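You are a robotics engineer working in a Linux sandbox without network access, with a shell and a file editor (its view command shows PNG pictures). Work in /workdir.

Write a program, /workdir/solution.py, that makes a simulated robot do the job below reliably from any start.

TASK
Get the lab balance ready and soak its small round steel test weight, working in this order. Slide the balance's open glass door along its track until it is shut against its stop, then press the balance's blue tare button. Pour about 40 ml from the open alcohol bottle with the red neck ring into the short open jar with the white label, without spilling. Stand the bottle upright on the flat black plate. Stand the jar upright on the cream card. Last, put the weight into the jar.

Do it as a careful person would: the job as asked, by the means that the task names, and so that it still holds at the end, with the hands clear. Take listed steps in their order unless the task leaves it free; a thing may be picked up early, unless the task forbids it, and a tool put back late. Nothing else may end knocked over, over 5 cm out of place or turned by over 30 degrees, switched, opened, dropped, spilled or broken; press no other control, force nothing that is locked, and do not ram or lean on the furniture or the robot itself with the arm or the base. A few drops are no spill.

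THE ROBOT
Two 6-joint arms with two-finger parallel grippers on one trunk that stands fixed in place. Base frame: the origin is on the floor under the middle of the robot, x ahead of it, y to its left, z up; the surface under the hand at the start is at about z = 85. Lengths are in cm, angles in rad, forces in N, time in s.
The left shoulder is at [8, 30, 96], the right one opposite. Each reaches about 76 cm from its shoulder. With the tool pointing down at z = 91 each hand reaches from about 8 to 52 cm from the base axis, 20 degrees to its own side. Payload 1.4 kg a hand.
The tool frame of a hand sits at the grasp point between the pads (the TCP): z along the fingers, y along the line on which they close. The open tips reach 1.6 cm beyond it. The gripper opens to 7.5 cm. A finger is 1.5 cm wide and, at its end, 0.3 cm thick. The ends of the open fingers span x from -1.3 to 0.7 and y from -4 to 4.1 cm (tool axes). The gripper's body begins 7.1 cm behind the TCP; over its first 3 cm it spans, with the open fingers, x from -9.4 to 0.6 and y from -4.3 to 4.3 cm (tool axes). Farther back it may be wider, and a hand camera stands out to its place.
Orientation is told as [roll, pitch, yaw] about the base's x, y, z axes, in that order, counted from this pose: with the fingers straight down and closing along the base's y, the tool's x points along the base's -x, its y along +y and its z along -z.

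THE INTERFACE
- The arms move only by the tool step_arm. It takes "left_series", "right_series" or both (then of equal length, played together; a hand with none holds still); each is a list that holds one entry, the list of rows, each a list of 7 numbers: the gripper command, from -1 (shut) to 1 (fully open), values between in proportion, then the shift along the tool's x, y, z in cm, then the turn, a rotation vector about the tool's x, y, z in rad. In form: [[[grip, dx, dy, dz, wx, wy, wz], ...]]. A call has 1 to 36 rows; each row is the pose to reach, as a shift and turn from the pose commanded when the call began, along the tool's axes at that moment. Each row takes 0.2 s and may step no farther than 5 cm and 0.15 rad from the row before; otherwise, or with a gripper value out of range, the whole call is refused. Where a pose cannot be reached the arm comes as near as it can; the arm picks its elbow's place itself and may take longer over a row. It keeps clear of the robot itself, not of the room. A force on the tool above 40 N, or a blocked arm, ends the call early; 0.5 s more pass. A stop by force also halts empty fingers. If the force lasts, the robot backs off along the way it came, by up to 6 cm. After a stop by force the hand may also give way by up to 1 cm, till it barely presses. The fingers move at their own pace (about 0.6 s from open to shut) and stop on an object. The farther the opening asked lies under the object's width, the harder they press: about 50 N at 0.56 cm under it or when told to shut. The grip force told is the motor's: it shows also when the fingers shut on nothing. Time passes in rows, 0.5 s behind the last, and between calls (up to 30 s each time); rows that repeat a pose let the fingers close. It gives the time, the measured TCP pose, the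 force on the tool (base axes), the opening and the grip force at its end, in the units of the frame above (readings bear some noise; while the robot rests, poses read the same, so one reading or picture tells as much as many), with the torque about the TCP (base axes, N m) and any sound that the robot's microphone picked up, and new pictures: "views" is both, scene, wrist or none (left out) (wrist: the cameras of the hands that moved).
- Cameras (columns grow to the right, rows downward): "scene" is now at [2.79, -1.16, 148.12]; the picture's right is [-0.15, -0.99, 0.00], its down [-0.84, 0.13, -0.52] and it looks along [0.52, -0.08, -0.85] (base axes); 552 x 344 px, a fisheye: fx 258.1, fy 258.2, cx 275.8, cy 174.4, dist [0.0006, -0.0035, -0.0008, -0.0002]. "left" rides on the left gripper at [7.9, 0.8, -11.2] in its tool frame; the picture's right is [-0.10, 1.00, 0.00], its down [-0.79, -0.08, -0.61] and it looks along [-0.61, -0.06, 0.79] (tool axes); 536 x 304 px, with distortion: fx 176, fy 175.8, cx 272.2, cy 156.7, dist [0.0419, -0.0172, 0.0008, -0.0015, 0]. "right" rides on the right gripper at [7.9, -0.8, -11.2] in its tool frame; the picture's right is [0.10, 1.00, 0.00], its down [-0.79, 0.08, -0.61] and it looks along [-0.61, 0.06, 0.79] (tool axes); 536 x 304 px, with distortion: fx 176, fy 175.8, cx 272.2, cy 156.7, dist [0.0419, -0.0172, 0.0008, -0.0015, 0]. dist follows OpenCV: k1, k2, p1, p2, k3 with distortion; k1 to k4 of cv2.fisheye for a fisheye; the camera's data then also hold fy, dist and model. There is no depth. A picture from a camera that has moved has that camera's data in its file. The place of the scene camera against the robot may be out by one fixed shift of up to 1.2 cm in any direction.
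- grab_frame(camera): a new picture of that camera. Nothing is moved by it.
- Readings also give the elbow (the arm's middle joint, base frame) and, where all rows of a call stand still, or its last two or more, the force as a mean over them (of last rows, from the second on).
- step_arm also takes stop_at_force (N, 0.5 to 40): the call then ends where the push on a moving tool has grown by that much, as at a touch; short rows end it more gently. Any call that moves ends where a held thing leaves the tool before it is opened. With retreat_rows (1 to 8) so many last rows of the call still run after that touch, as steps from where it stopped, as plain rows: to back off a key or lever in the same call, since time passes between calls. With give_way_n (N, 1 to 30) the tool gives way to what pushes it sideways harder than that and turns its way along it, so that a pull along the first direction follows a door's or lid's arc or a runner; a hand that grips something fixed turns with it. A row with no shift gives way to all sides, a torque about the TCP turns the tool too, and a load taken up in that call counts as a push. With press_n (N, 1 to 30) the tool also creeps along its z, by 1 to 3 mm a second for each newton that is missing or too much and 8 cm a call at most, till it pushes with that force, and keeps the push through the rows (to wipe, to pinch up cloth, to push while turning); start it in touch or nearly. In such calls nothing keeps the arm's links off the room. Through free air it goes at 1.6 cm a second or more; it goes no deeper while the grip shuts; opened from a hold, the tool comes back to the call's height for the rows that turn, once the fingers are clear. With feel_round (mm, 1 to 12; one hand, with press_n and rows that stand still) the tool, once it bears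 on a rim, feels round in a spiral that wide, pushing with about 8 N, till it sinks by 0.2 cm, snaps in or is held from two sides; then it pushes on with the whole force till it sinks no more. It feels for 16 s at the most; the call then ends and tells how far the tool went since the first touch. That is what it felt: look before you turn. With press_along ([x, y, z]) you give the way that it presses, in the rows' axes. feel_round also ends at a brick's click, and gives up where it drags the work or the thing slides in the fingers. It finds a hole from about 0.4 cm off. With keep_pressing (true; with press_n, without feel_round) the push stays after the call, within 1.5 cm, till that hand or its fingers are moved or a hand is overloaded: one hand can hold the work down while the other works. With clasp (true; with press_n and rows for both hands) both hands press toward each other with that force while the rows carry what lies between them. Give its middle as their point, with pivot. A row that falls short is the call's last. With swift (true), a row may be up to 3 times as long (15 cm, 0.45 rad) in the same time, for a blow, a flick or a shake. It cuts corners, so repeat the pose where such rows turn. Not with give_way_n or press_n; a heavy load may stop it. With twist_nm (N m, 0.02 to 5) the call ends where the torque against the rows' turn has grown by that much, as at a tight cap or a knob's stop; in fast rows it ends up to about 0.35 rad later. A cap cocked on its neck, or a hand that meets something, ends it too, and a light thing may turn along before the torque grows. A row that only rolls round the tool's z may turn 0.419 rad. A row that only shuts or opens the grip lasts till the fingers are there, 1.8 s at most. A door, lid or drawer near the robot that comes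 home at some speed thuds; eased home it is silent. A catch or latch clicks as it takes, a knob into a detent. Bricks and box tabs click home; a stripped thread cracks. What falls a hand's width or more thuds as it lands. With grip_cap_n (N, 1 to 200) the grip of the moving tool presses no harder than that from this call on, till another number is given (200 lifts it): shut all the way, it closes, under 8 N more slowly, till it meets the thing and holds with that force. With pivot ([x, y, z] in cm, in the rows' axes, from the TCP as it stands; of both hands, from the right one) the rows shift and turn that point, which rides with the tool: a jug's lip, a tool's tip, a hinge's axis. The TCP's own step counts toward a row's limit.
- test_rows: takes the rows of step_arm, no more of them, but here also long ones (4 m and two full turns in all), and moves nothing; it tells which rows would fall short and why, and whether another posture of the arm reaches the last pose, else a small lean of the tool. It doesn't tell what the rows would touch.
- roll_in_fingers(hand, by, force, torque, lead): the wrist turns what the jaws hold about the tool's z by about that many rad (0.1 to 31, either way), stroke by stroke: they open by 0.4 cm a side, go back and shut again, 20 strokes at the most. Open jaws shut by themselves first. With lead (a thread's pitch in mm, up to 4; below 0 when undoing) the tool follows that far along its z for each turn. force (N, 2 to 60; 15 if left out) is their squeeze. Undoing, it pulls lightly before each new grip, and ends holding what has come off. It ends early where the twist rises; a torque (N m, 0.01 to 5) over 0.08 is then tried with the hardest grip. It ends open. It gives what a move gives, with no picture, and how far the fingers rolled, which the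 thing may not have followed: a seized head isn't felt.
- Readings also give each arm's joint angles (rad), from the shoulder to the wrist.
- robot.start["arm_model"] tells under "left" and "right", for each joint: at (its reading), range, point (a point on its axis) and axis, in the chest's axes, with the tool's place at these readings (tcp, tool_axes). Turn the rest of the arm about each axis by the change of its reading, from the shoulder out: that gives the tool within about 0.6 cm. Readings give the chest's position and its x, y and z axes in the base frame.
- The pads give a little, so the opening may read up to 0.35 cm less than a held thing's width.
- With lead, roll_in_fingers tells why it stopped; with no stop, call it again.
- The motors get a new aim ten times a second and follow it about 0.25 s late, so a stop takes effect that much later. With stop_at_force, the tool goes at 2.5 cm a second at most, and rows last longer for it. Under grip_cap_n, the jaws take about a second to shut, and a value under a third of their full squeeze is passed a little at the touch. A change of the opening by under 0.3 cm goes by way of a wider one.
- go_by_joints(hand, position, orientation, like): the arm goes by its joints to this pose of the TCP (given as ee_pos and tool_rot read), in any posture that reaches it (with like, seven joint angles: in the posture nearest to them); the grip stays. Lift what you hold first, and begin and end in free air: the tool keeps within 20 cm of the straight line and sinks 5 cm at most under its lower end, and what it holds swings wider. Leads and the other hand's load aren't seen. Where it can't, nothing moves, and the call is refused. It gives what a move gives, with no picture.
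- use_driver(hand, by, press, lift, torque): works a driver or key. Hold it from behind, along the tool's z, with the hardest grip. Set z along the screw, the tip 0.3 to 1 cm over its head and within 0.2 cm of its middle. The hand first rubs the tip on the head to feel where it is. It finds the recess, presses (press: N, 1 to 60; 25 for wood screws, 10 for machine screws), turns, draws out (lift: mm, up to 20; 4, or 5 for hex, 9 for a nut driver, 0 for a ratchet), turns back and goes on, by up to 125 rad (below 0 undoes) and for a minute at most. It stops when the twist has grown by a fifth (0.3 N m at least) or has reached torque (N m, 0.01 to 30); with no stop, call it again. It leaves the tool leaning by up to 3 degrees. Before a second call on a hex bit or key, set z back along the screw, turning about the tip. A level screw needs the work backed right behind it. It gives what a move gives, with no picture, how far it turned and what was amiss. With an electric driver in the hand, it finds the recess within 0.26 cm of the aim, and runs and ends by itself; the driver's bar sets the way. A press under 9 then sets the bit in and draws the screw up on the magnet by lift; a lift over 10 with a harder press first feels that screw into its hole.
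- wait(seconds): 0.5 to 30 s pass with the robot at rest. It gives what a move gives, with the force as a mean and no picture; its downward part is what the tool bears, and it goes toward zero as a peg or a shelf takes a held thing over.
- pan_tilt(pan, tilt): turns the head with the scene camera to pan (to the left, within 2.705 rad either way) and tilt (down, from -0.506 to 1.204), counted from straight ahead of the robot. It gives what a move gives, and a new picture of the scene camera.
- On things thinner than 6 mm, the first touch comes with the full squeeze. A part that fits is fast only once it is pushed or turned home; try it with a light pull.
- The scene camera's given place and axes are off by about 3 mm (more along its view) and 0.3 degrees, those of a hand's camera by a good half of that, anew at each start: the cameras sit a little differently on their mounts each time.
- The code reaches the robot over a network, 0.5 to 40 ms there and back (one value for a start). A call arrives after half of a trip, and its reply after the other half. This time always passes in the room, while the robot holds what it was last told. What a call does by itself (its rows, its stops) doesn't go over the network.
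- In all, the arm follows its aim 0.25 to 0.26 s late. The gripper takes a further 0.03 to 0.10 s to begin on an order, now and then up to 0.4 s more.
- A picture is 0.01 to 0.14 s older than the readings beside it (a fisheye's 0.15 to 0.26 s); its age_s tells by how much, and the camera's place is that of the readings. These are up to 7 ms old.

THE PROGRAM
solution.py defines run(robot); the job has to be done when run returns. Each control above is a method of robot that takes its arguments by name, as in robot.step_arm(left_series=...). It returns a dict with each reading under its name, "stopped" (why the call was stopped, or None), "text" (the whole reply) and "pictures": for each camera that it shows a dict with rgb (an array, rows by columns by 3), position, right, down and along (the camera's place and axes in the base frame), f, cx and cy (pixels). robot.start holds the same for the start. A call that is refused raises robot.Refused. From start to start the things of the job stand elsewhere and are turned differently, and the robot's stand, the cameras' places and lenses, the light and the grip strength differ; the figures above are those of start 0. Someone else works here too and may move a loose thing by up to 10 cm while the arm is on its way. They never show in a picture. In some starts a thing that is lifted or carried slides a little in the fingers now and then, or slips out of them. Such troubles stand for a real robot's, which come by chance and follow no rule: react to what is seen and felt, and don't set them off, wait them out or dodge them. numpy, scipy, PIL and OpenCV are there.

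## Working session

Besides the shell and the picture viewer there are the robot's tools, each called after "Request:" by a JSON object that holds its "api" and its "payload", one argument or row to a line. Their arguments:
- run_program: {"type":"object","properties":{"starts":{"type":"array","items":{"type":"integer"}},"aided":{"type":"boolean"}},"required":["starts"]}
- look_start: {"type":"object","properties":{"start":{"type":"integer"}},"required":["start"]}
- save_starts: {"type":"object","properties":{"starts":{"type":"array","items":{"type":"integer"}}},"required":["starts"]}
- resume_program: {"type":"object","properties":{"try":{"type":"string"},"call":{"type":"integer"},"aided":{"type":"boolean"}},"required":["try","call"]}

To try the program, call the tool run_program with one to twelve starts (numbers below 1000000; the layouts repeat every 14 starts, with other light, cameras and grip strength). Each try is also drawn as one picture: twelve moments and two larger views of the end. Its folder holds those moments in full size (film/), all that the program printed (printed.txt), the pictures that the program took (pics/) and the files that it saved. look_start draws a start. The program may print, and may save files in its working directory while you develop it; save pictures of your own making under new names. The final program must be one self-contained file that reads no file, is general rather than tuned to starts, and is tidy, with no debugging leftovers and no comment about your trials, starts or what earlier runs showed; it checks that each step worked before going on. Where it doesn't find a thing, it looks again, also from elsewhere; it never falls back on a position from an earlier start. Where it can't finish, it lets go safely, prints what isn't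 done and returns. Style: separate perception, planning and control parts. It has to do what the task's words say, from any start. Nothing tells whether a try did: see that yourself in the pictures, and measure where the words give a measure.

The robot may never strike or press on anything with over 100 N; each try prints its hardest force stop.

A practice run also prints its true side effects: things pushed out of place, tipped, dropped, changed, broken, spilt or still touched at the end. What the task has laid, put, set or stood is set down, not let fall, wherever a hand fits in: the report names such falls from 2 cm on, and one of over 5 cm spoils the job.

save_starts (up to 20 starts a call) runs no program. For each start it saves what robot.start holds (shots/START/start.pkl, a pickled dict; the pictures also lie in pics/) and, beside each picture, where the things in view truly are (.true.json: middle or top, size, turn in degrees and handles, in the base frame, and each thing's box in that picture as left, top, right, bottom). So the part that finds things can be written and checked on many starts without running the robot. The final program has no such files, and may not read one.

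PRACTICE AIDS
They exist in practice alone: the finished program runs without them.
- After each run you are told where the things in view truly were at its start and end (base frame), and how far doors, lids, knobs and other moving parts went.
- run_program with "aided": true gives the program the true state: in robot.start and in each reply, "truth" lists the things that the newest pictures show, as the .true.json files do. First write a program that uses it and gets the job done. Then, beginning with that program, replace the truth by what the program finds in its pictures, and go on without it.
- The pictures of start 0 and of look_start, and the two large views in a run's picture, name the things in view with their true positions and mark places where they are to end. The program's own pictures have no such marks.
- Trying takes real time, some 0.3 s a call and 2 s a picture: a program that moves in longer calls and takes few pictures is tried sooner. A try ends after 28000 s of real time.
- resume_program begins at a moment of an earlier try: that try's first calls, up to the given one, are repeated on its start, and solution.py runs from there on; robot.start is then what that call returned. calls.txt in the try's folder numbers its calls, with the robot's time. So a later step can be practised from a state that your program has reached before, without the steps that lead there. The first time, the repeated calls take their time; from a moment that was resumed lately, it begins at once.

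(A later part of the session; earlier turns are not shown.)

View /tmp/v.png

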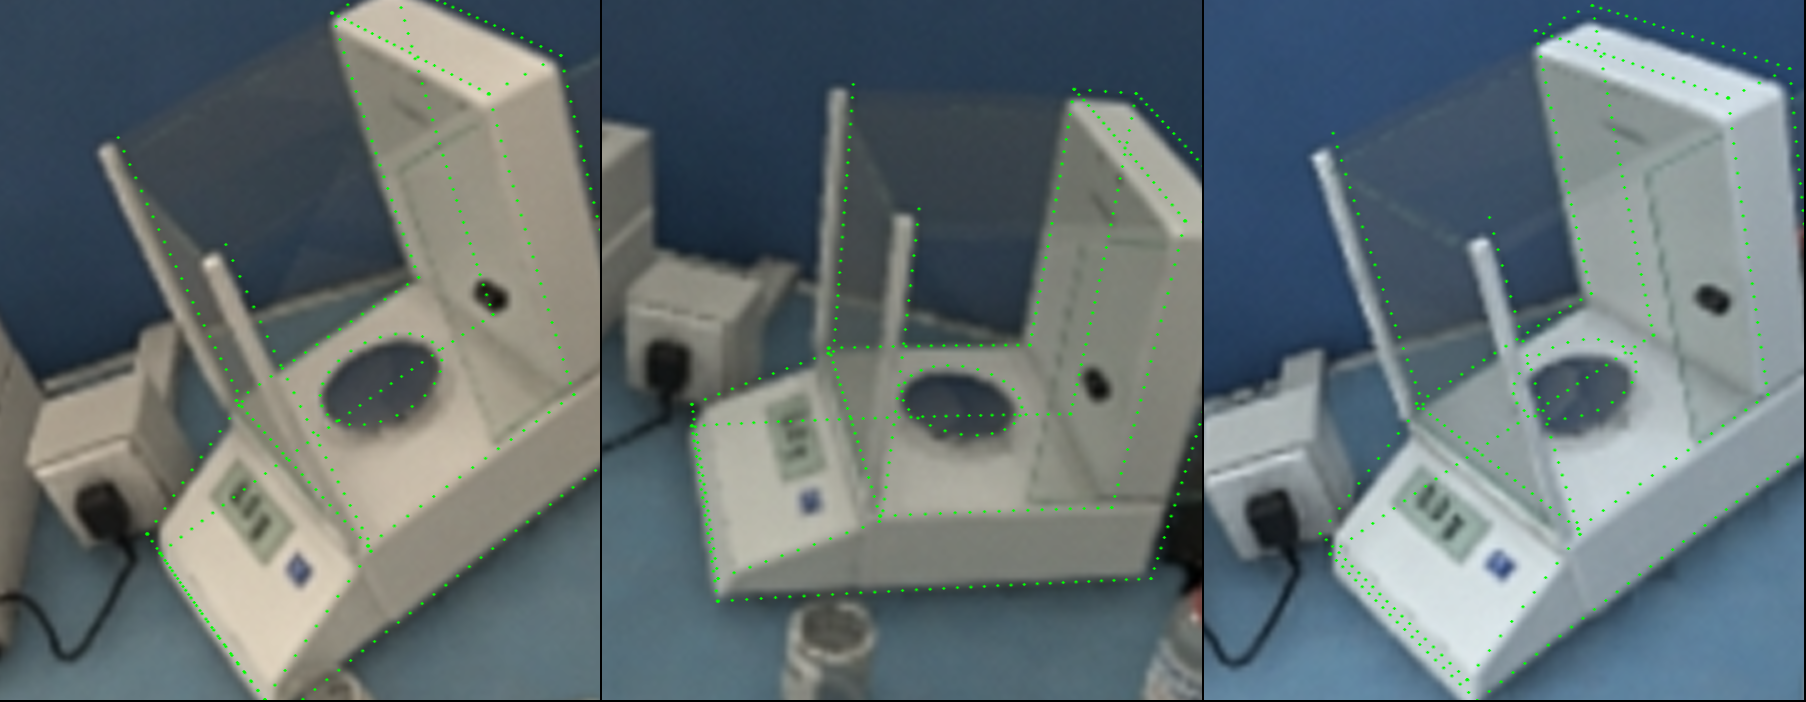

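```bash
cd /workdir; ls; ls src dev runs 2>/dev/null; wc -l src/* dev/*.py
```

```text
dev
pics
runs
shots
solution.py
src
start0
tab.py
dev:
L.py
core.py
data.py
e1.py
e2.py
e3.py
e4.py
e5.py
job1.py
lib.py
logwrap.py
lv.py
ov.py
t1.py
t2.py
t3.py
t4.py
t5.py
t6.py
t7.py
t8.py
t9.py
v1.py
v2.py
view.py

runs:
002_start1
003_start0
004_start0
005_start0
006_start0
007_start12
008_start0
009_start1
009_start11
009_start12
009_start13
009_start2
009_start3
009_start4
009_start5
009_start6
009_start7
009_start8
009_start9

src:
0_base.py
1a_camera.py
2a_model.py
2b_plan.py
3_control.py
  153 src/0_base.py
   51 src/1a_camera.py
  159 src/2a_model.py
  245 src/2b_plan.py
  119 src/3_control.py
   31 dev/L.py
  167 dev/core.py
   12 dev/data.py
   25 dev/e1.py
   20 dev/e2.py
   37 dev/e3.py
   43 dev/e4.py
   15 dev/e5.py
  221 dev/job1.py
   15 dev/lib.py
   32 dev/logwrap.py
   18 dev/lv.py
   42 dev/ov.py
   21 dev/t1.py
   14 dev/t2.py
   27 dev/t3.py
    8 dev/t4.py
   12 dev/t5.py
   10 dev/t6.py
   16 dev/t7.py
   25 dev/t8.py
   29 dev/t9.py
   66 dev/v1.py
   32 dev/v2.py
   17 dev/view.py
 1682 total
```

```bash
cd /workdir; cat src/0_base.py src/1a_camera.py src/2a_model.py
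```

```text
"""Shut the balance's door, tare it, pour alcohol into the jar, stand both away and soak the weight.

The file has four parts: perception, planning, control, and the job that ties them together.
Lengths are in cm, angles in rad, forces in N and volumes in ml; places are in the base frame.
"""
from collections import namedtuple
from itertools import product

import cv2
import numpy as np
from scipy import ndimage
from scipy.optimize import brentq, least_squares
from scipy.spatial.transform import Rotation

DEG = np.pi / 180
UP = np.array([0.0, 0.0, 1.0])
BENCH = 85.0
SIDES = ("left", "right")


class Failed(Exception):
    """A step could not be done."""


# ======================================================================================
# Shapes of the things
# ======================================================================================

class Round:
    """A turned shape, given by (radius, height) pairs from its foot to its top."""

    def __init__(self, *profile):
        self.profile = np.array(profile, float)
        self.radius = self.profile[:, 0].max()
        self.height = self.profile[-1, 1]

    def radius_at(self, height):
        return np.interp(height, self.profile[:, 1], self.profile[:, 0])


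SHAPES = {
    "bottle": Round((2.8, 0), (3.1, 0.4), (3.1, 9.3), (2.8, 10.1), (1.8, 10.9), (1.65, 11.2), (1.65, 12.8)),
    "jar": Round((2.5, 0), (2.8, 0.4), (2.8, 6.5), (2.55, 7.2), (2.35, 7.7), (2.35, 8.8)),
    "beaker": Round((3.5, 0), (3.5, 9.0), (3.8, 9.5)),
    "weight": Round((1.2, 0), (1.2, 2.5), (0.42, 2.7), (0.42, 3.0), (0.75, 3.2), (0.75, 3.45), (0.5, 3.6)),
}
FLATS = {"plate": (9.2, 6.2, 0.3), "card": (10.5, 7.4, 0.03)}
LOADS = {"bottle": 1.5, "jar": 1.2, "weight": 1.0}
LIP_RADIUS = 1.5
WEIGHT_HEAD = 3.3


class Balance:
    """The balance at a place. Its own axes point to its front, out of its door, and up."""

    BUTTON = np.array([9.37, 6.02, 6.2])
    PANEL_NORMAL = np.array([0.38, 0.0, 0.925])
    KNOB_SHUT = np.array([3.0, 11.9, 19.7])
    TRACK = 10.8

    def __init__(self, x, y, yaw, gap=TRACK):
        self.origin = np.array([x, y, BENCH])
        self.yaw = yaw
        self.axes = rot(UP * yaw)
        self.gap = gap

    def place(self, local):
        return self.origin + np.asarray(local) @ self.axes.T

    def local(self, points):
        return (points - self.origin) @ self.axes

    def knob(self, gap=None):
        return self.place(self.KNOB_SHUT - [self.gap if gap is None else gap, 0, 0])


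# ======================================================================================
# Poses and paths
# ======================================================================================

Pose = namedtuple("Pose", "p R")
FINGERS_DOWN = np.diag([-1.0, 1.0, -1.0])


def norm(v):
    return np.linalg.norm(v, axis=-1)


def unit(v):
    return v / norm(v)[..., None]


def level(v):
    """The horizontal part of a vector."""
    return v * np.array([1.0, 1.0, 0.0])


def compass(heading):
    return np.array([np.cos(heading), np.sin(heading), 0.0])


def bearing(v):
    return np.arctan2(v[1], v[0])


def wrap(angle):
    return (angle + np.pi) % (2 * np.pi) - np.pi


def rot(vector):
    return Rotation.from_rotvec(vector).as_matrix()


def rotvec(matrix):
    return Rotation.from_matrix(matrix).as_rotvec()


def swing(a, b):
    """The least rotation that takes the direction a to the direction b."""
    axis = np.cross(a, b)
    return rot(axis / max(norm(axis), 1e-9) * np.arctan2(norm(axis), a @ b))


def aim(heading, lean, roll=0.0):
    """Tool axes with the fingers raised from straight down by lean, toward heading, and rolled."""
    return rot(UP * heading) @ rot([0, -lean, 0]) @ FINGERS_DOWN @ rot(UP * roll)


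def shifted(pose, by):
    return Pose(pose.p + by, pose.R)


def through(*poses, spacing=1.5, turn=0.08):
    """A path (a Pose of arrays) along straight lines through these poses."""
    points, axes = [poses[0].p[None]], [poses[0].R[None]]
    for a, b in zip(poses, poses[1:]):
        w = rotvec(b.R @ a.R.T)
        count = int(max(1, np.ceil(norm(b.p - a.p) / spacing), np.ceil(norm(w) / turn)))
        s = np.arange(1, count + 1)[:, None] / count
        points.append(a.p + s * (b.p - a.p))
        axes.append(rot(s * w) @ a.R)
    return Pose(np.concatenate(points), np.concatenate(axes))


def at(path, index):
    return Pose(path.p[index], path.R[index])


def circle(radius, height, count=24):
    a = np.arange(count) * 2 * np.pi / count
    return np.stack([radius * np.cos(a), radius * np.sin(a), np.full(count, height)], -1)




# ======================================================================================
# Perception
# ======================================================================================

class View:
    """A picture with the lens and the pose of the camera that took it."""

    def __init__(self, picture):
        self.rgb = np.ascontiguousarray(picture["rgb"])
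        self.size = np.array(self.rgb.shape[1::-1])
        axes = np.array([picture["right"], picture["down"], picture["along"]], float).T
        self.pose = Pose(np.array(picture["position"], float), rot(rotvec(axes)))
        self.focal = np.array([picture["f"], picture.get("fy", picture["f"])])
        self.centre = np.array([picture["cx"], picture["cy"]])
        self.lens = np.array(picture["dist"], float)
        self.fisheye = picture["model"] == "fisheye"

    def pixels(self, seen):
        """Where points that are given in the camera's own axes show in the picture."""
        x, y, z, k = seen[..., 0], seen[..., 1], seen[..., 2], self.lens
        if self.fisheye:
            r = np.hypot(x, y) + 1e-9
            angle = np.arctan2(r, z)
            gain = angle * np.polyval([k[3], k[2], k[1], k[0], 1], angle ** 2) / r
            return np.stack([x * gain, y * gain], -1) * self.focal + self.centre
        x, y = x / np.maximum(z, 0.01), y / np.maximum(z, 0.01)
        r2 = np.minimum(x * x + y * y, 3.6)
        gain = np.polyval([k[4], k[1], k[0], 1], r2) + 2 * np.clip(k[2] * y + k[3] * x, -0.02, 0.02)
        return np.stack([x * gain + k[3] * r2, y * gain + k[2] * r2], -1) * self.focal + self.centre

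    def project(self, points):
        return self.pixels((points - self.pose.p) @ self.pose.R)

    def sights(self, pixels):
        """The directions, in the camera's own axes, in which these pixels look."""
        flat = ((np.asarray(pixels, float) - self.centre) / self.focal).reshape(-1, 1, 2)
        if self.fisheye:
            flat = cv2.fisheye.undistortPoints(flat, np.eye(3), self.lens)
        else:
            flat = cv2.undistortPointsIter(flat, np.eye(3), self.lens, None, None, (3, 20, 1e-6))
        return unit(np.c_[flat.reshape(-1, 2), np.ones(len(flat))]).reshape(np.shape(pixels)[:-1] + (3,))

    def hit(self, pixels, height):
        """Where these pixels look at a level plane."""
        rays = self.sights(pixels) @ self.pose.R.T
        return self.pose.p + rays * ((height - self.pose.p[2]) / rays[..., 2])[..., None]

    def shows(self, pixels, margin=2):
        return ((pixels >= margin) & (pixels <= self.size - 1 - margin)).all(-1)
# ======================================================================================
# Planning
# ======================================================================================

class Kinematics:
    """Closed-form kinematics of one arm: a turret, three parallel joints, and two in the wrist."""

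    def __init__(self, model, chest):
        moving = [i for i, (low, high) in enumerate(model["range"]) if high > low]
        self.rest, self.limits, points, axes = (
            np.array(model[key], float)[moving] for key in ("at", "range", "point", "axis"))
        self.points, self.axes = points + chest, unit(axes)
        self.tool = Pose(np.array(model["tcp"]) + chest, rot(rotvec(np.array(model["tool_axes"]).T)))
        self.base = self.points[0]
        wrist = self.points[5] + self.axes[5] * ((self.points[4] - self.points[5]) @ self.axes[5])
        self.wrist = self.tool.R.T @ (wrist - self.tool.p)
        chain = np.vstack([self.points[1:4], wrist])
        plane = np.stack([(chain - self.base) @ np.cross(self.axes[1], UP), chain[:, 2]], -1)
        self.shoulder, self.links = plane[0], norm(np.diff(plane, axis=0))
        fingers = self.tool.R[:, 2]
        self.signs = np.round([self.axes[0] @ UP, -1, -1, -1,
                               self.axes[4] @ np.cross(fingers, self.axes[1]), self.axes[5] @ fingers])
        self.zero = self.rest - self.signs * self._solve(self.tool)[0]

    def _solve(self, pose):
        wrist = pose.p + pose.R @ self.wrist
        out = unit(level(wrist - self.base))
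        fingers = pose.R[..., 2]
        sideways = np.arcsin(np.clip((fingers * np.cross(UP, out)).sum(-1), -1, 1))
        hand = np.arctan2(fingers[..., 2], (fingers * out).sum(-1))
        upper, fore, last = self.links
        dr = norm(level(wrist - self.base)) - last * np.cos(hand) - self.shoulder[0]
        dz = wrist[..., 2] - last * np.sin(hand) - self.shoulder[1]
        bend = np.arccos(np.clip((dr ** 2 + dz ** 2 - upper ** 2 - fore ** 2) / (2 * upper * fore), -1, 1))
        rise = np.arctan2(dz, dr) + np.arctan2(fore * np.sin(bend), upper + fore * np.cos(bend))
        back = np.cos(hand)[..., None] * UP - np.sin(hand)[..., None] * out
        roll = np.arctan2((pose.R[..., 1] * back).sum(-1), -(pose.R[..., 0] * back).sum(-1))
        angles = np.stack([np.arctan2(out[..., 1], out[..., 0]), rise, -bend,
                           hand - rise + bend, sideways, roll], -1)
        shoulder = level(self.base) + self.shoulder[0] * out + self.shoulder[1] * UP
        elbow = shoulder + upper * (np.cos(rise)[..., None] * out + np.sin(rise)[..., None] * UP)
        knuckle = shoulder + dr[..., None] * out + dz[..., None] * UP
        links = [elbow + s * (knuckle - elbow) for s in (0, 0.25, 0.5, 0.75, 1)]
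        links += [(knuckle + wrist) / 2, wrist + 6 * back]
        return angles, np.stack(links, -2)

    def joints(self, pose):
        return self.zero + self.signs * self._solve(pose)[0]

    def posture(self, pose):
        """How far the joints stay from their ends, and the middles of balls that fill the links."""
        angles, links = self._solve(pose)
        q = self.zero + self.signs * angles
        slack = np.minimum(q - self.limits[:, 0], self.limits[:, 1] - q).min(-1)
        return np.minimum(slack, -angles[..., 2] - 0.15), links

    def forward(self, q):
        """The tool's pose at these joint angles, with a point on each joint's axis and that axis."""
        R, t, points, axes = np.eye(3), np.zeros(3), [], []
        for point, axis, angle in zip(self.points, self.axes, q - self.rest):
            points.append(R @ point + t)
            axes.append(R @ axis)
            step = cv2.Rodrigues(axis * angle)[0]
            R, t = R @ step, R @ (point - step @ point) + t
        return Pose(R @ self.tool.p + t, R @ self.tool.R), np.array(points), np.array(axes)

    def heading_to(self, point):
        return bearing(point - self.base)


LINK_RADIUS = 3.7
# Sections of a finger along the tool's z: z, x of its back edge, thickness in front and at the back.
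FINGER = [(1.6, -0.6, 0.2, 0.2), (0.6, -1.5, 0.4, 0.3), (-0.6, -2.6, 0.65, 0.5), (-2.0, -3.9, 1.15, 0.8),
          (-3.2, -5.0, 1.65, 1.0), (-4.5, -7.0, 2.2, 1.3), (-5.6, -9.7, 2.5, 1.5), (-7.0, -9.7, 2.5, 1.5)]
FINGER_FRONT = 0.65
PALM = [(x, y, z, 0.0) for x in (-9.9, -6.3, -2.7, 0.9) for y in (-4.3, 0, 4.3) for z in (-6.5, -8.5)]
MOTORS = [(-4.4, 0, -11, 3), (-4.4, 0, -15, 3), (-4.4, 0, -19, 3), (-8, 0, -10, 1.8)]
CAMERA_STALK = [(1, 0, -12.2, 0.6), (3.2, 0, -12.2, 0.7), (5.4, 0, -12, 0.9), (8.7, 0, -11.7, 2.0)]


def finger_balls(opening):
    balls = []
    for (z, back, front_thickness, back_thickness), side in product(FINGER, (-1, 1)):
        for s in (0, 0.5, 1):
            x = FINGER_FRONT + s * (back - FINGER_FRONT)
            thickness = front_thickness + s * (back_thickness - front_thickness)
            balls.append((x, side * (opening / 2 + thickness), z, 0.0))
        balls.append((back, side * opening / 2, z, 0.0))
    return np.array(balls)


def hand_balls(opening):
    """Balls (x, y, z, radius) in the tool's frame that stand for the hand."""
    return np.vstack([finger_balls(opening), PALM, MOTORS, CAMERA_STALK])


class Hold(namedtuple("Hold", "name foot axis")):
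    """A thing in the fingers: the middle of its foot and its axis, in the tool's frame."""

    @classmethod
    def of(cls, name, foot, pose):
        return cls(name, pose.R.T @ (foot - pose.p), pose.R.T @ UP)

    def balls(self):
        shape = SHAPES[self.name]
        frame = swing(UP, self.axis)
        rings = [circle(shape.radius_at(z), z, 10) for z in np.linspace(0.01, shape.height, 6)]
        points = self.foot + np.vstack(rings) @ frame.T
        return np.c_[points, np.zeros(len(points))]

    def upright(self, heading):
        """Tool axes that hold the thing upright with the fingers toward this heading."""
        R = swing(self.axis, UP)
        return rot(UP * (heading - bearing(np.cross(R[:, 1], UP)))) @ R

    def standing(self, foot, heading):
        R = self.upright(heading)
        return Pose(foot - R @ self.foot, R)


def box_distance(points, low, high):
    d = np.maximum(np.array(low) - points, points - np.array(high))
    return norm(np.maximum(d, 0)) + np.minimum(d.max(-1), 0)


class World:
    """What is known of the bench: the balance, where the things stand, and the rest as clutter."""

    def __init__(self):
        self.balance = None
        self.places = {}
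        self.clutter = None

    def distance(self, points, skip=()):
        """From each point to the nearest obstacle above the bench."""
        best = np.full(points.shape[:-1], 50.0)
        if self.balance is not None and "balance" not in skip:
            q = self.balance.local(points)
            panel = (q - Balance.BUTTON) @ Balance.PANEL_NORMAL + 0.25
            parts = [box_distance(q, (-16.5, -10.5, 0), (6, 10.5, 8)),
                     np.maximum(box_distance(q, (5, -10.5, 0), (16.5, 10.5, 8)), panel),
                     box_distance(q, (-16.5, -10.2, 0), (6.1, 10.2, 31)),
                     box_distance(q, (-11.2 - self.balance.gap, 9.6, 8), (0, 10.2, 30))]
            if "knob" not in skip:
                parts.append(norm(points - self.balance.knob()) - 1.2)
            best = np.minimum(best, np.min(parts, 0))
        for name, foot in self.places.items():
            if name in SHAPES and name not in skip:
                shape = SHAPES[name]
                height = points[..., 2] - foot[2]
                out = norm(level(points - foot)) - shape.radius_at(height)
                over = height - shape.height
                best = np.minimum(best, np.where((out > 0) & (over > 0), np.hypot(out, over),
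                                                 np.maximum(out, over)))
        if self.clutter is not None:
            best = np.minimum(best, self.clutter.distance(points))
        return best
```

```bash
cd /workdir; cat src/2b_plan.py src/3_control.py
```

```text
OPEN = 7.5
Grasp = namedtuple("Grasp", "score side name opening near pose")
Placing = namedtuple("Placing", "score above pose away")
Reach = namedtuple("Reach", "score side R")
# How each thing is taken: the opening, the leans to try with what each costs, and the approach's length.
GRIPS = {
    "bottle": (OPEN, {68: 0.0, 62: 0.3, 74: 0.5}, 7.0),
    "jar": (OPEN, {58: 0.0, 48: 0.1, 66: 0.3, 38: 0.5, 72: 0.8}, 7.0),
    "weight": (5.0, {30: 0.0, 22: 0.2, 38: 0.1, 44: 0.3, 50: 0.6, 56: 1.2}, 4.5),
}
WEIGHT_PINCH = np.array([0.15, 0.0, 1.2])
DOOR_OPENING = 2.6
KNOB_IN_HAND = np.array([-0.3, 0.0, 0.65])
FINGERTIP = np.array([0.0, 0.0, 1.6])


def grasp_pose(name, foot, heading, lean):
    R = aim(heading, lean)
    if name == "weight":
        return Pose(foot + UP * WEIGHT_HEAD - R @ WEIGHT_PINCH, R)
    if name == "bottle":
        height = max(6.8, 3.6 - (R @ CAMERA_STALK[-1][:3])[2])
    else:
        height = max(4.6, 3.6 - (R @ CAMERA_STALK[-1][:3])[2])
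    return Pose(foot + UP * height + 0.2 * compass(heading), R)


def backed_off(name, pose, by):
    """The pose from which the fingers slide round a thing, or to which they leave it."""
    fingers = pose.R[:, 2]
    return shifted(pose, -by * (fingers if name == "weight" else unit(level(fingers)) - 0.1 * UP))


class Pour(namedtuple("Pour", "score hold R way lift")):
    """Tipping the held bottle along the horizontal direction way, from the upright tool axes R."""

    def pose(self, jar, tilt):
        lip = self.hold.foot + SHAPES["bottle"].height * self.hold.axis + LIP_RADIUS * self.R.T @ self.way
        degrees = np.asarray(tilt) / DEG
        back = np.interp(degrees, (0, 30, 55, 70), (8.0, 5.0, 1.8, 0.5))
        above = np.interp(degrees, (0, 30, 55, 70, 80), (6.0, 6.0, 2.6, 0.7, 0)) + np.interp(
            degrees, (0, 55), (0, self.lift))
        place = jar + UP * (SHAPES["jar"].height + above[..., None]) - self.way * back[..., None]
        R = rot(np.asarray(tilt)[..., None] * np.cross(UP, self.way)) @ self.R
        return Pose(place - R @ lip, R)


def best_of(options):
    options = [option for option in options if option is not None]
    return max(options, key=lambda option: option.score) if options else None


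class Planner:
    """Chooses hands, poses and paths that are in reach and clear of what the world holds."""

    def __init__(self, world, kinematics):
        self.world, self.kinematics = world, kinematics

    def room(self, side, path, opening, hold=None, skip=(), floor=0.0):
        """The room at each pose of a path, in cm; a joint near its end counts as little room."""
        balls = hand_balls(opening)
        own = len(balls)
        if hold is not None:
            balls, skip = np.vstack([balls, hold.balls()]), skip + (hold.name,)
        points = path.p[:, None] + np.einsum("nij,kj->nki", path.R, balls[:, :3])
        slack, links = self.kinematics[side].posture(path)
        over_bench = points[..., 2] - balls[:, 3] - BENCH + 1.0
        over_bench[:, own:] += floor
        return np.min([(self.world.distance(points, skip) - balls[:, 3]).min(1), over_bench.min(1),
                       self.world.distance(links, skip).min(1) - LINK_RADIUS, (slack - 0.03) * 25], 0)

    def headings(self, side, point, span, step):
        """Headings round the straight one from the shoulder, each with its offset in degrees."""
        straight = self.kinematics[side].heading_to(point)
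        return [(straight + offset * DEG, abs(offset)) for offset in range(-span, span + 1, step)]

    def parked(self, side):
        heading = 60 * DEG * (1 if side == "left" else -1)
        base = self.kinematics[side].base
        return Pose(level(base) + 24 * compass(heading) + UP * (BENCH + 16), aim(heading, 28 * DEG))

    def sweep(self, side, a, b):
        """A path from a to b that swings about the shoulder."""
        base = level(self.kinematics[side].base)
        first, turn = bearing(a.p - base), wrap(bearing(b.p - base) - bearing(a.p - base))
        back = rot(-UP * turn)
        straight = through(a, Pose(base + back @ (b.p - base), back @ b.R))
        arc = abs(turn) * max(norm(level(a.p - base)), norm(level(b.p - base)), 20)
        s = np.linspace(0, 1, max(len(straight.p), int(arc / 1.5) + 2))
        radius = np.interp(s, (0, 1), [norm(level(x.p - base)) for x in (a, b)])
        points = np.stack([base[0] + radius * np.cos(first + s * turn), base[1] + radius * np.sin(first + s * turn),
                           a.p[2] + s * (b.p[2] - a.p[2])], -1)
        twist = rotvec(back @ b.R @ a.R.T)
        return Pose(points, rot(s[:, None] * turn * UP) @ rot(s[:, None] * twist) @ a.R)

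    def _detour(self, side, pose, height, reach, style):
        base = level(self.kinematics[side].base)
        out = level(pose.p - base)
        far = base + unit(out) * min(norm(out), reach) + UP * max(pose.p[2], height)
        R = aim(bearing(out), 55 * DEG) if style == "straighten" else pose.R
        corner = level(far) + UP * pose.p[2] if style == "back" else level(pose.p) + UP * far[2]
        return [pose] + ([Pose(corner, pose.R)] if style in ("back", "up") else []) + [Pose(far, R)]

    def route(self, side, start, goal, opening, hold=None, skip=()):
        """The cheapest path with room to spare. A held thing stays upright, and low where it can."""
        if hold is None:
            heights, styles = BENCH + np.array([0, 12, 17, 22]), ("slant", "up", "back", "straighten")
        else:
            heights, styles = BENCH - (start.R @ hold.foot)[2] + np.array([0, 2.2, 6, 12, 16]), ("up", "back")
        options = []
        for height, reach, first, last in product(heights, (99, 58, 50, 42, 34, 26), styles, styles):
            out = self._detour(side, start, height, reach, first)
            back = self._detour(side, goal, height, reach, last)[::-1]
            corners = np.array([pose.p for pose in out + back])
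            cost = norm(np.diff(corners, axis=0)).sum() + 6 * ((first == "straighten") + (last == "straighten"))
            options.append((round(cost + (3 * height if hold else 0), 2), out, back))
        best, tried = (-np.inf, None), set()
        for cost, out, back in sorted(options, key=lambda option: option[0]):
            key = tuple(np.round([pose.p for pose in out + back], 1).ravel()) + (cost,)
            if key in tried:
                continue
            tried.add(key)
            parts = [through(*out), self.sweep(side, out[-1], back[0]), through(*back)]
            path = Pose(np.concatenate([x.p for x in parts]), np.concatenate([x.R for x in parts]))
            room = self.room(side, path, opening, hold, skip)
            gone = np.r_[0, np.cumsum(norm(np.diff(path.p, axis=0)))]
            wanted = np.minimum(2.5, np.minimum(room[0] + 0.2 * gone, room[-1] + 0.2 * (gone[-1] - gone)) - 0.3)
            spare = (room - wanted).min()
            if spare >= 0:
                return path
            if spare > best[0] and room.min() > min(0.6, room[0] - 0.2, room[-1] - 0.2):
                best = (spare, path)
        if best[1] is None:
            raise Failed(f"no free way for the {side} hand")
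        return best[1]

    def door(self):
        """The hand and tool axes with which to slide the door by its knob."""
        balance = self.world.balance
        inward, options = bearing(-balance.axes[:, 1]), []
        for side, offset, lean in product(SIDES, range(-35, 36, 5), (70, 78, 86, 94)):
            R = aim(inward + offset * DEG, lean * DEG)
            first, last = (Pose(balance.knob(gap) - R @ KNOB_IN_HAND, R) for gap in (balance.gap, -1.5))
            out = 6 * balance.axes[:, 1]
            path = through(shifted(first, out), first, last, shifted(last, out), spacing=3)
            room = self.room(side, shifted(path, 0.25 * out), DOOR_OPENING, skip=("knob",)).min()
            reach = (self.kinematics[side].posture(shifted(path, -0.1 * out))[0].min() - 0.03) * 25
            if min(room, reach) > 0.5:
                options.append(Reach(min(room, 1.5) + min(reach / 2, 3) - abs(offset) / 12 - abs(lean - 78) / 40,
                                     side, R))
        return best_of(options)

    def button(self):
        """The hand and tool axes with which to press the tare button with shut fingertips."""
        balance = self.world.balance
        spot, normal = balance.place(Balance.BUTTON), balance.axes @ Balance.PANEL_NORMAL
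        options = []
        for side in SIDES:
            for (heading, offset), lean, roll in product(self.headings(side, spot, 45, 15), range(20, 71, 5),
                                                         (0, -40, 40, -80, 80)):
                R = aim(heading, lean * DEG, roll * DEG)
                touch = Pose(spot - R @ FINGERTIP, R)
                path = through(shifted(touch, 4 * normal), touch, spacing=4)
                slack = self.kinematics[side].posture(shifted(path, -1.5 * normal))[0].min()
                if slack > 0.12:
                    room = self.room(side, shifted(path, 2 * normal), 0.0).min()
                    around = self.room(side, path, 3.0, skip=("balance",)).min()
                    slant = np.arccos(-R[:, 2] @ normal) / DEG
                    if min(room, around) > 0.7:
                        options.append(Reach(min(room, 1.6) + min(around, 3) + min(slack * 6, 2) - slant / 20
                                             - abs(roll) / 80 - offset / 90, side, R))
        return best_of(options)

    def grasp(self, side, name, lean):
        """The best way for this hand to take a thing with this lean (degrees)."""
        foot, (opening, _, length) = self.world.places[name], GRIPS[name]
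        options = []
        for heading, offset in self.headings(side, foot, 48, 8):
            pose = grasp_pose(name, foot, heading, lean * DEG)
            near = backed_off(name, pose, length)
            path = through(near, pose, shifted(pose, 2.5 * UP), spacing=2.5)
            room = self.room(side, path, opening, skip=(name,)).min()
            if room > 0.3:
                options.append(Grasp(min(room, 2.5) - offset / 60, side, name, opening, near, pose))
        return best_of(options)

    def placing(self, side, hold, foot):
        """The best way for this hand to stand the held thing at foot and leave it."""
        opening, _, length = GRIPS[hold.name]
        options = []
        for heading, offset in self.headings(side, foot, 48, 8):
            pose = hold.standing(foot, heading)
            above, away = shifted(pose, 2 * UP), backed_off(hold.name, pose, length)
            room = self.room(side, through(above, pose, away, spacing=2.5), opening, skip=(hold.name,)).min()
            room = min(room, self.room(side, through(above, pose), opening, hold, floor=9).min() + 0.5)
            if room > 0.3:
                options.append(Placing(min(room, 2.5) - offset / 60, above, pose, away))
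        return best_of(options)

    def dipping(self, side, hold, jar):
        """The best way for this hand to lower the held weight through the mouth of a jar at jar."""
        options = []
        for heading, offset in self.headings(side, jar, 40, 8):
            above = hold.standing(jar + UP * (SHAPES["jar"].height + 1.6), heading)
            pose = shifted(above, -7 * UP)
            room = self.room(side, through(above, pose, spacing=3.5), 3.0, hold, skip=("jar",)).min()
            if room > 0.3:
                options.append(Placing(min(room, 2.5) - offset / 60, above, pose, above))
        return best_of(options)

    def pour(self, side, hold, jar):
        """The best way to tip the held bottle over a jar at jar, with the stream clear of the fingers."""
        known, self.world.places["jar"] = self.world.places["jar"], jar
        tilts = np.array([0, 15, 30, 45, 55, 65, 72, 80, 90]) * DEG
        options = []
        for (heading, offset), turn, forward in product(self.headings(side, jar, 75, 15), (-1, 1), (25, 35, 45)):
            way = compass(heading + turn * (90 - forward) * DEG)
            for lift in (2.8, 3.3, 3.8):
                plan = Pour(0, hold, hold.upright(heading), way, lift)
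                path = plan.pose(jar, tilts)
                slack = self.kinematics[side].posture(path)[0].min()
                if slack < 0.12:
                    break
                if self.room(side, path, 6.2, hold).min() > 0.8:
                    room = self.room(side, path, 6.2, hold, skip=("jar",)).min()
                    options.append(plan._replace(score=min(room, 2.5) + min(slack * 4, 1.2) - 1.2 - offset / 150
                                                 - (lift - 2.8) / 2 - max(0, 40 - forward) / 25))
                    break
        self.world.places["jar"] = known
        return best_of(options)

    def take(self, name, uses, sides=SIDES):
        """The best grasp of a thing after which each of uses(side, hold) still has a plan."""
        options = []
        for side, (lean, cost) in product(sides, GRIPS[name][1].items()):
            grasp = self.grasp(side, name, lean)
            if grasp is not None:
                hold = Hold.of(name, self.world.places[name], grasp.pose)
                plans = [use(side, hold) for use in uses]
                if all(plans):
                    scores = [grasp.score] + [plan.score for plan in plans]
                    options.append(grasp._replace(score=min(scores) + np.mean(scores) - 2 * cost))
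        return best_of(options)


# ======================================================================================
# Control
# ======================================================================================

class Link:
    """The robot's calls, with the newest readings kept."""

    def __init__(self, robot):
        self.robot, self.readings = robot, robot.start

    def call(self, tool, **arguments):
        try:
            reply = getattr(self.robot, tool)(**arguments)
        except self.robot.Refused as refusal:
            raise Failed(f"the robot refused {tool}: {refusal}")
        if "left_ee_pos" in reply:
            self.readings = reply
        return reply


def paced(path, speed, spin):
    """Split a path into calls, each a list of poses 0.2 s apart that starts and ends gently."""
    turns = rotvec(path.R[1:] @ np.swapaxes(path.R[:-1], 1, 2))
    rows = np.maximum(norm(np.diff(path.p, axis=0)) / speed, norm(turns) / spin) / 0.2
    rows = np.r_[0, np.cumsum(rows + 1e-6)]
    ends = np.linspace(0, rows[-1], int(rows[-1] / 27) + 2)
    for low, high in zip(ends, ends[1:]):
        count = int(np.ceil(high - low)) + (2 if high - low > 1 else 0)
        pace = np.minimum(np.minimum(np.arange(count) + 1, count - np.arange(count)), 3)
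        index = np.interp(low + (high - low) * np.cumsum(pace) / pace.sum(), rows, np.arange(len(rows)))
        whole = np.minimum(index.astype(int), len(turns) - 1)
        part = (index - whole)[:, None]
        yield Pose(path.p[whole] + part * (path.p[whole + 1] - path.p[whole]),
                   rot(part * turns[whole]) @ path.R[whole])


class Arm:
    """Moves one arm. Its joints are springs with friction, so the commands lead the wanted poses."""

    STIFFNESS = np.array([8000, 8000, 8000, 1000, 1000, 1000.0])
    PLAY = np.array([0.25, 0.7, 0.55, 0.55, 0.3, 0.25]) * DEG
    MOST_TRIM = np.array([0.5, 1.0, 1.0, 2.0, 1.0, 1.0]) * DEG

    def __init__(self, link, side, kinematics):
        self.link, self.side, self.kinematics = link, side, kinematics
        self.command = self.pose
        self.grip = 1.0
        self.force = np.zeros(3)
        self.hold = None

    @property
    def pose(self):
        readings = self.link.readings
        R = Rotation.from_euler("xyz", readings[self.side + "_tool_rot"]).as_matrix() @ FINGERS_DOWN
        return Pose(np.array(readings[self.side + "_ee_pos"], float), R)

    @property
    def opening(self):
        return self.link.readings[self.side + "_opening"]

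    def _lead(self, q, force):
        """By how much the joints' commands must lead for the tool to exert this force."""
        tool, points, axes = self.kinematics.forward(q)
        return np.cross(axes, tool.p - points) @ force / self.STIFFNESS

    def _send(self, poses):
        """Play commanded poses; False if the robot ended the call early."""
        steps = through(self.command, *poses, spacing=4.8, turn=0.145)
        for first in range(1, len(steps.p), 36):
            part, (p, R) = at(steps, slice(first, first + 36)), self.command
            rows = np.c_[np.full(len(part.p), self.grip), (part.p - p) @ R, rotvec(R.T @ part.R)]
            reply = self.link.call("step_arm", **{self.side + "_series": [rows.tolist()]})
            if reply["stopped"] or "out of reach" in reply["text"]:
                self.command, self.force = self.pose, np.zeros(3)
                return False
            self.command = at(part, -1)
        return True

    def follow(self, path, speed=15.0, spin=0.6, force=None, fresh=False):
        """Move along a path, the tool's push changing to force on the way. fresh forgets the trim."""
        kinematics, done = self.kinematics, True
        for poses in paced(path, speed, spin):
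            q = kinematics.joints(self.pose)
            trim = kinematics.joints(self.command) - q - self._lead(q, self.force)
            play = np.clip(trim, -self.PLAY, self.PLAY)
            trim = np.zeros(6) if fresh else np.clip(trim - play, -self.MOST_TRIM, self.MOST_TRIM)
            forces = np.linspace(self.force, self.force if force is None else force, len(poses.p) + 1)[1:]
            commands = []
            for p, R, goal, push in zip(poses.p, poses.R, kinematics.joints(poses), forces):
                play, q = np.clip(play + 6 * (goal - q), -self.PLAY, self.PLAY), goal
                led = np.clip(q + play + trim + self._lead(q, push), *(kinematics.limits.T + [[0.02], [-0.02]]))
                plain, ahead = kinematics.forward(q)[0], kinematics.forward(led)[0]
                commands.append(Pose(p + ahead.p - plain.p, ahead.R @ plain.R.T @ R))
            self.force = forces[-1]
            done = self._send(commands)
            if not done:
                break
        return done

    def move(self, *poses, **how):
        return self.follow(through(self.pose, *poses), **how)

    def settle(self, goal, within=0.15, tries=4):
        """Correct until the readings are at goal; gives the distance that is left."""
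        for _ in range(tries):
            if norm(self.pose.p - goal.p) < within and norm(rotvec(self.pose.R @ goal.R.T)) < within * 4 * DEG:
                break
            self.move(goal, speed=5.0, spin=0.3)
        return norm(self.pose.p - goal.p)

    def relax(self, force=(0, 0, 0)):
        """Stay where the hand is and exert only this force."""
        self.follow(through(self.pose, self.pose), force=np.array(force, float), fresh=True)

    def set_opening(self, width):
        self.grip = float(np.clip(2 * width / OPEN - 1, -1, 1))
        self._send([self.command] * 4)
```

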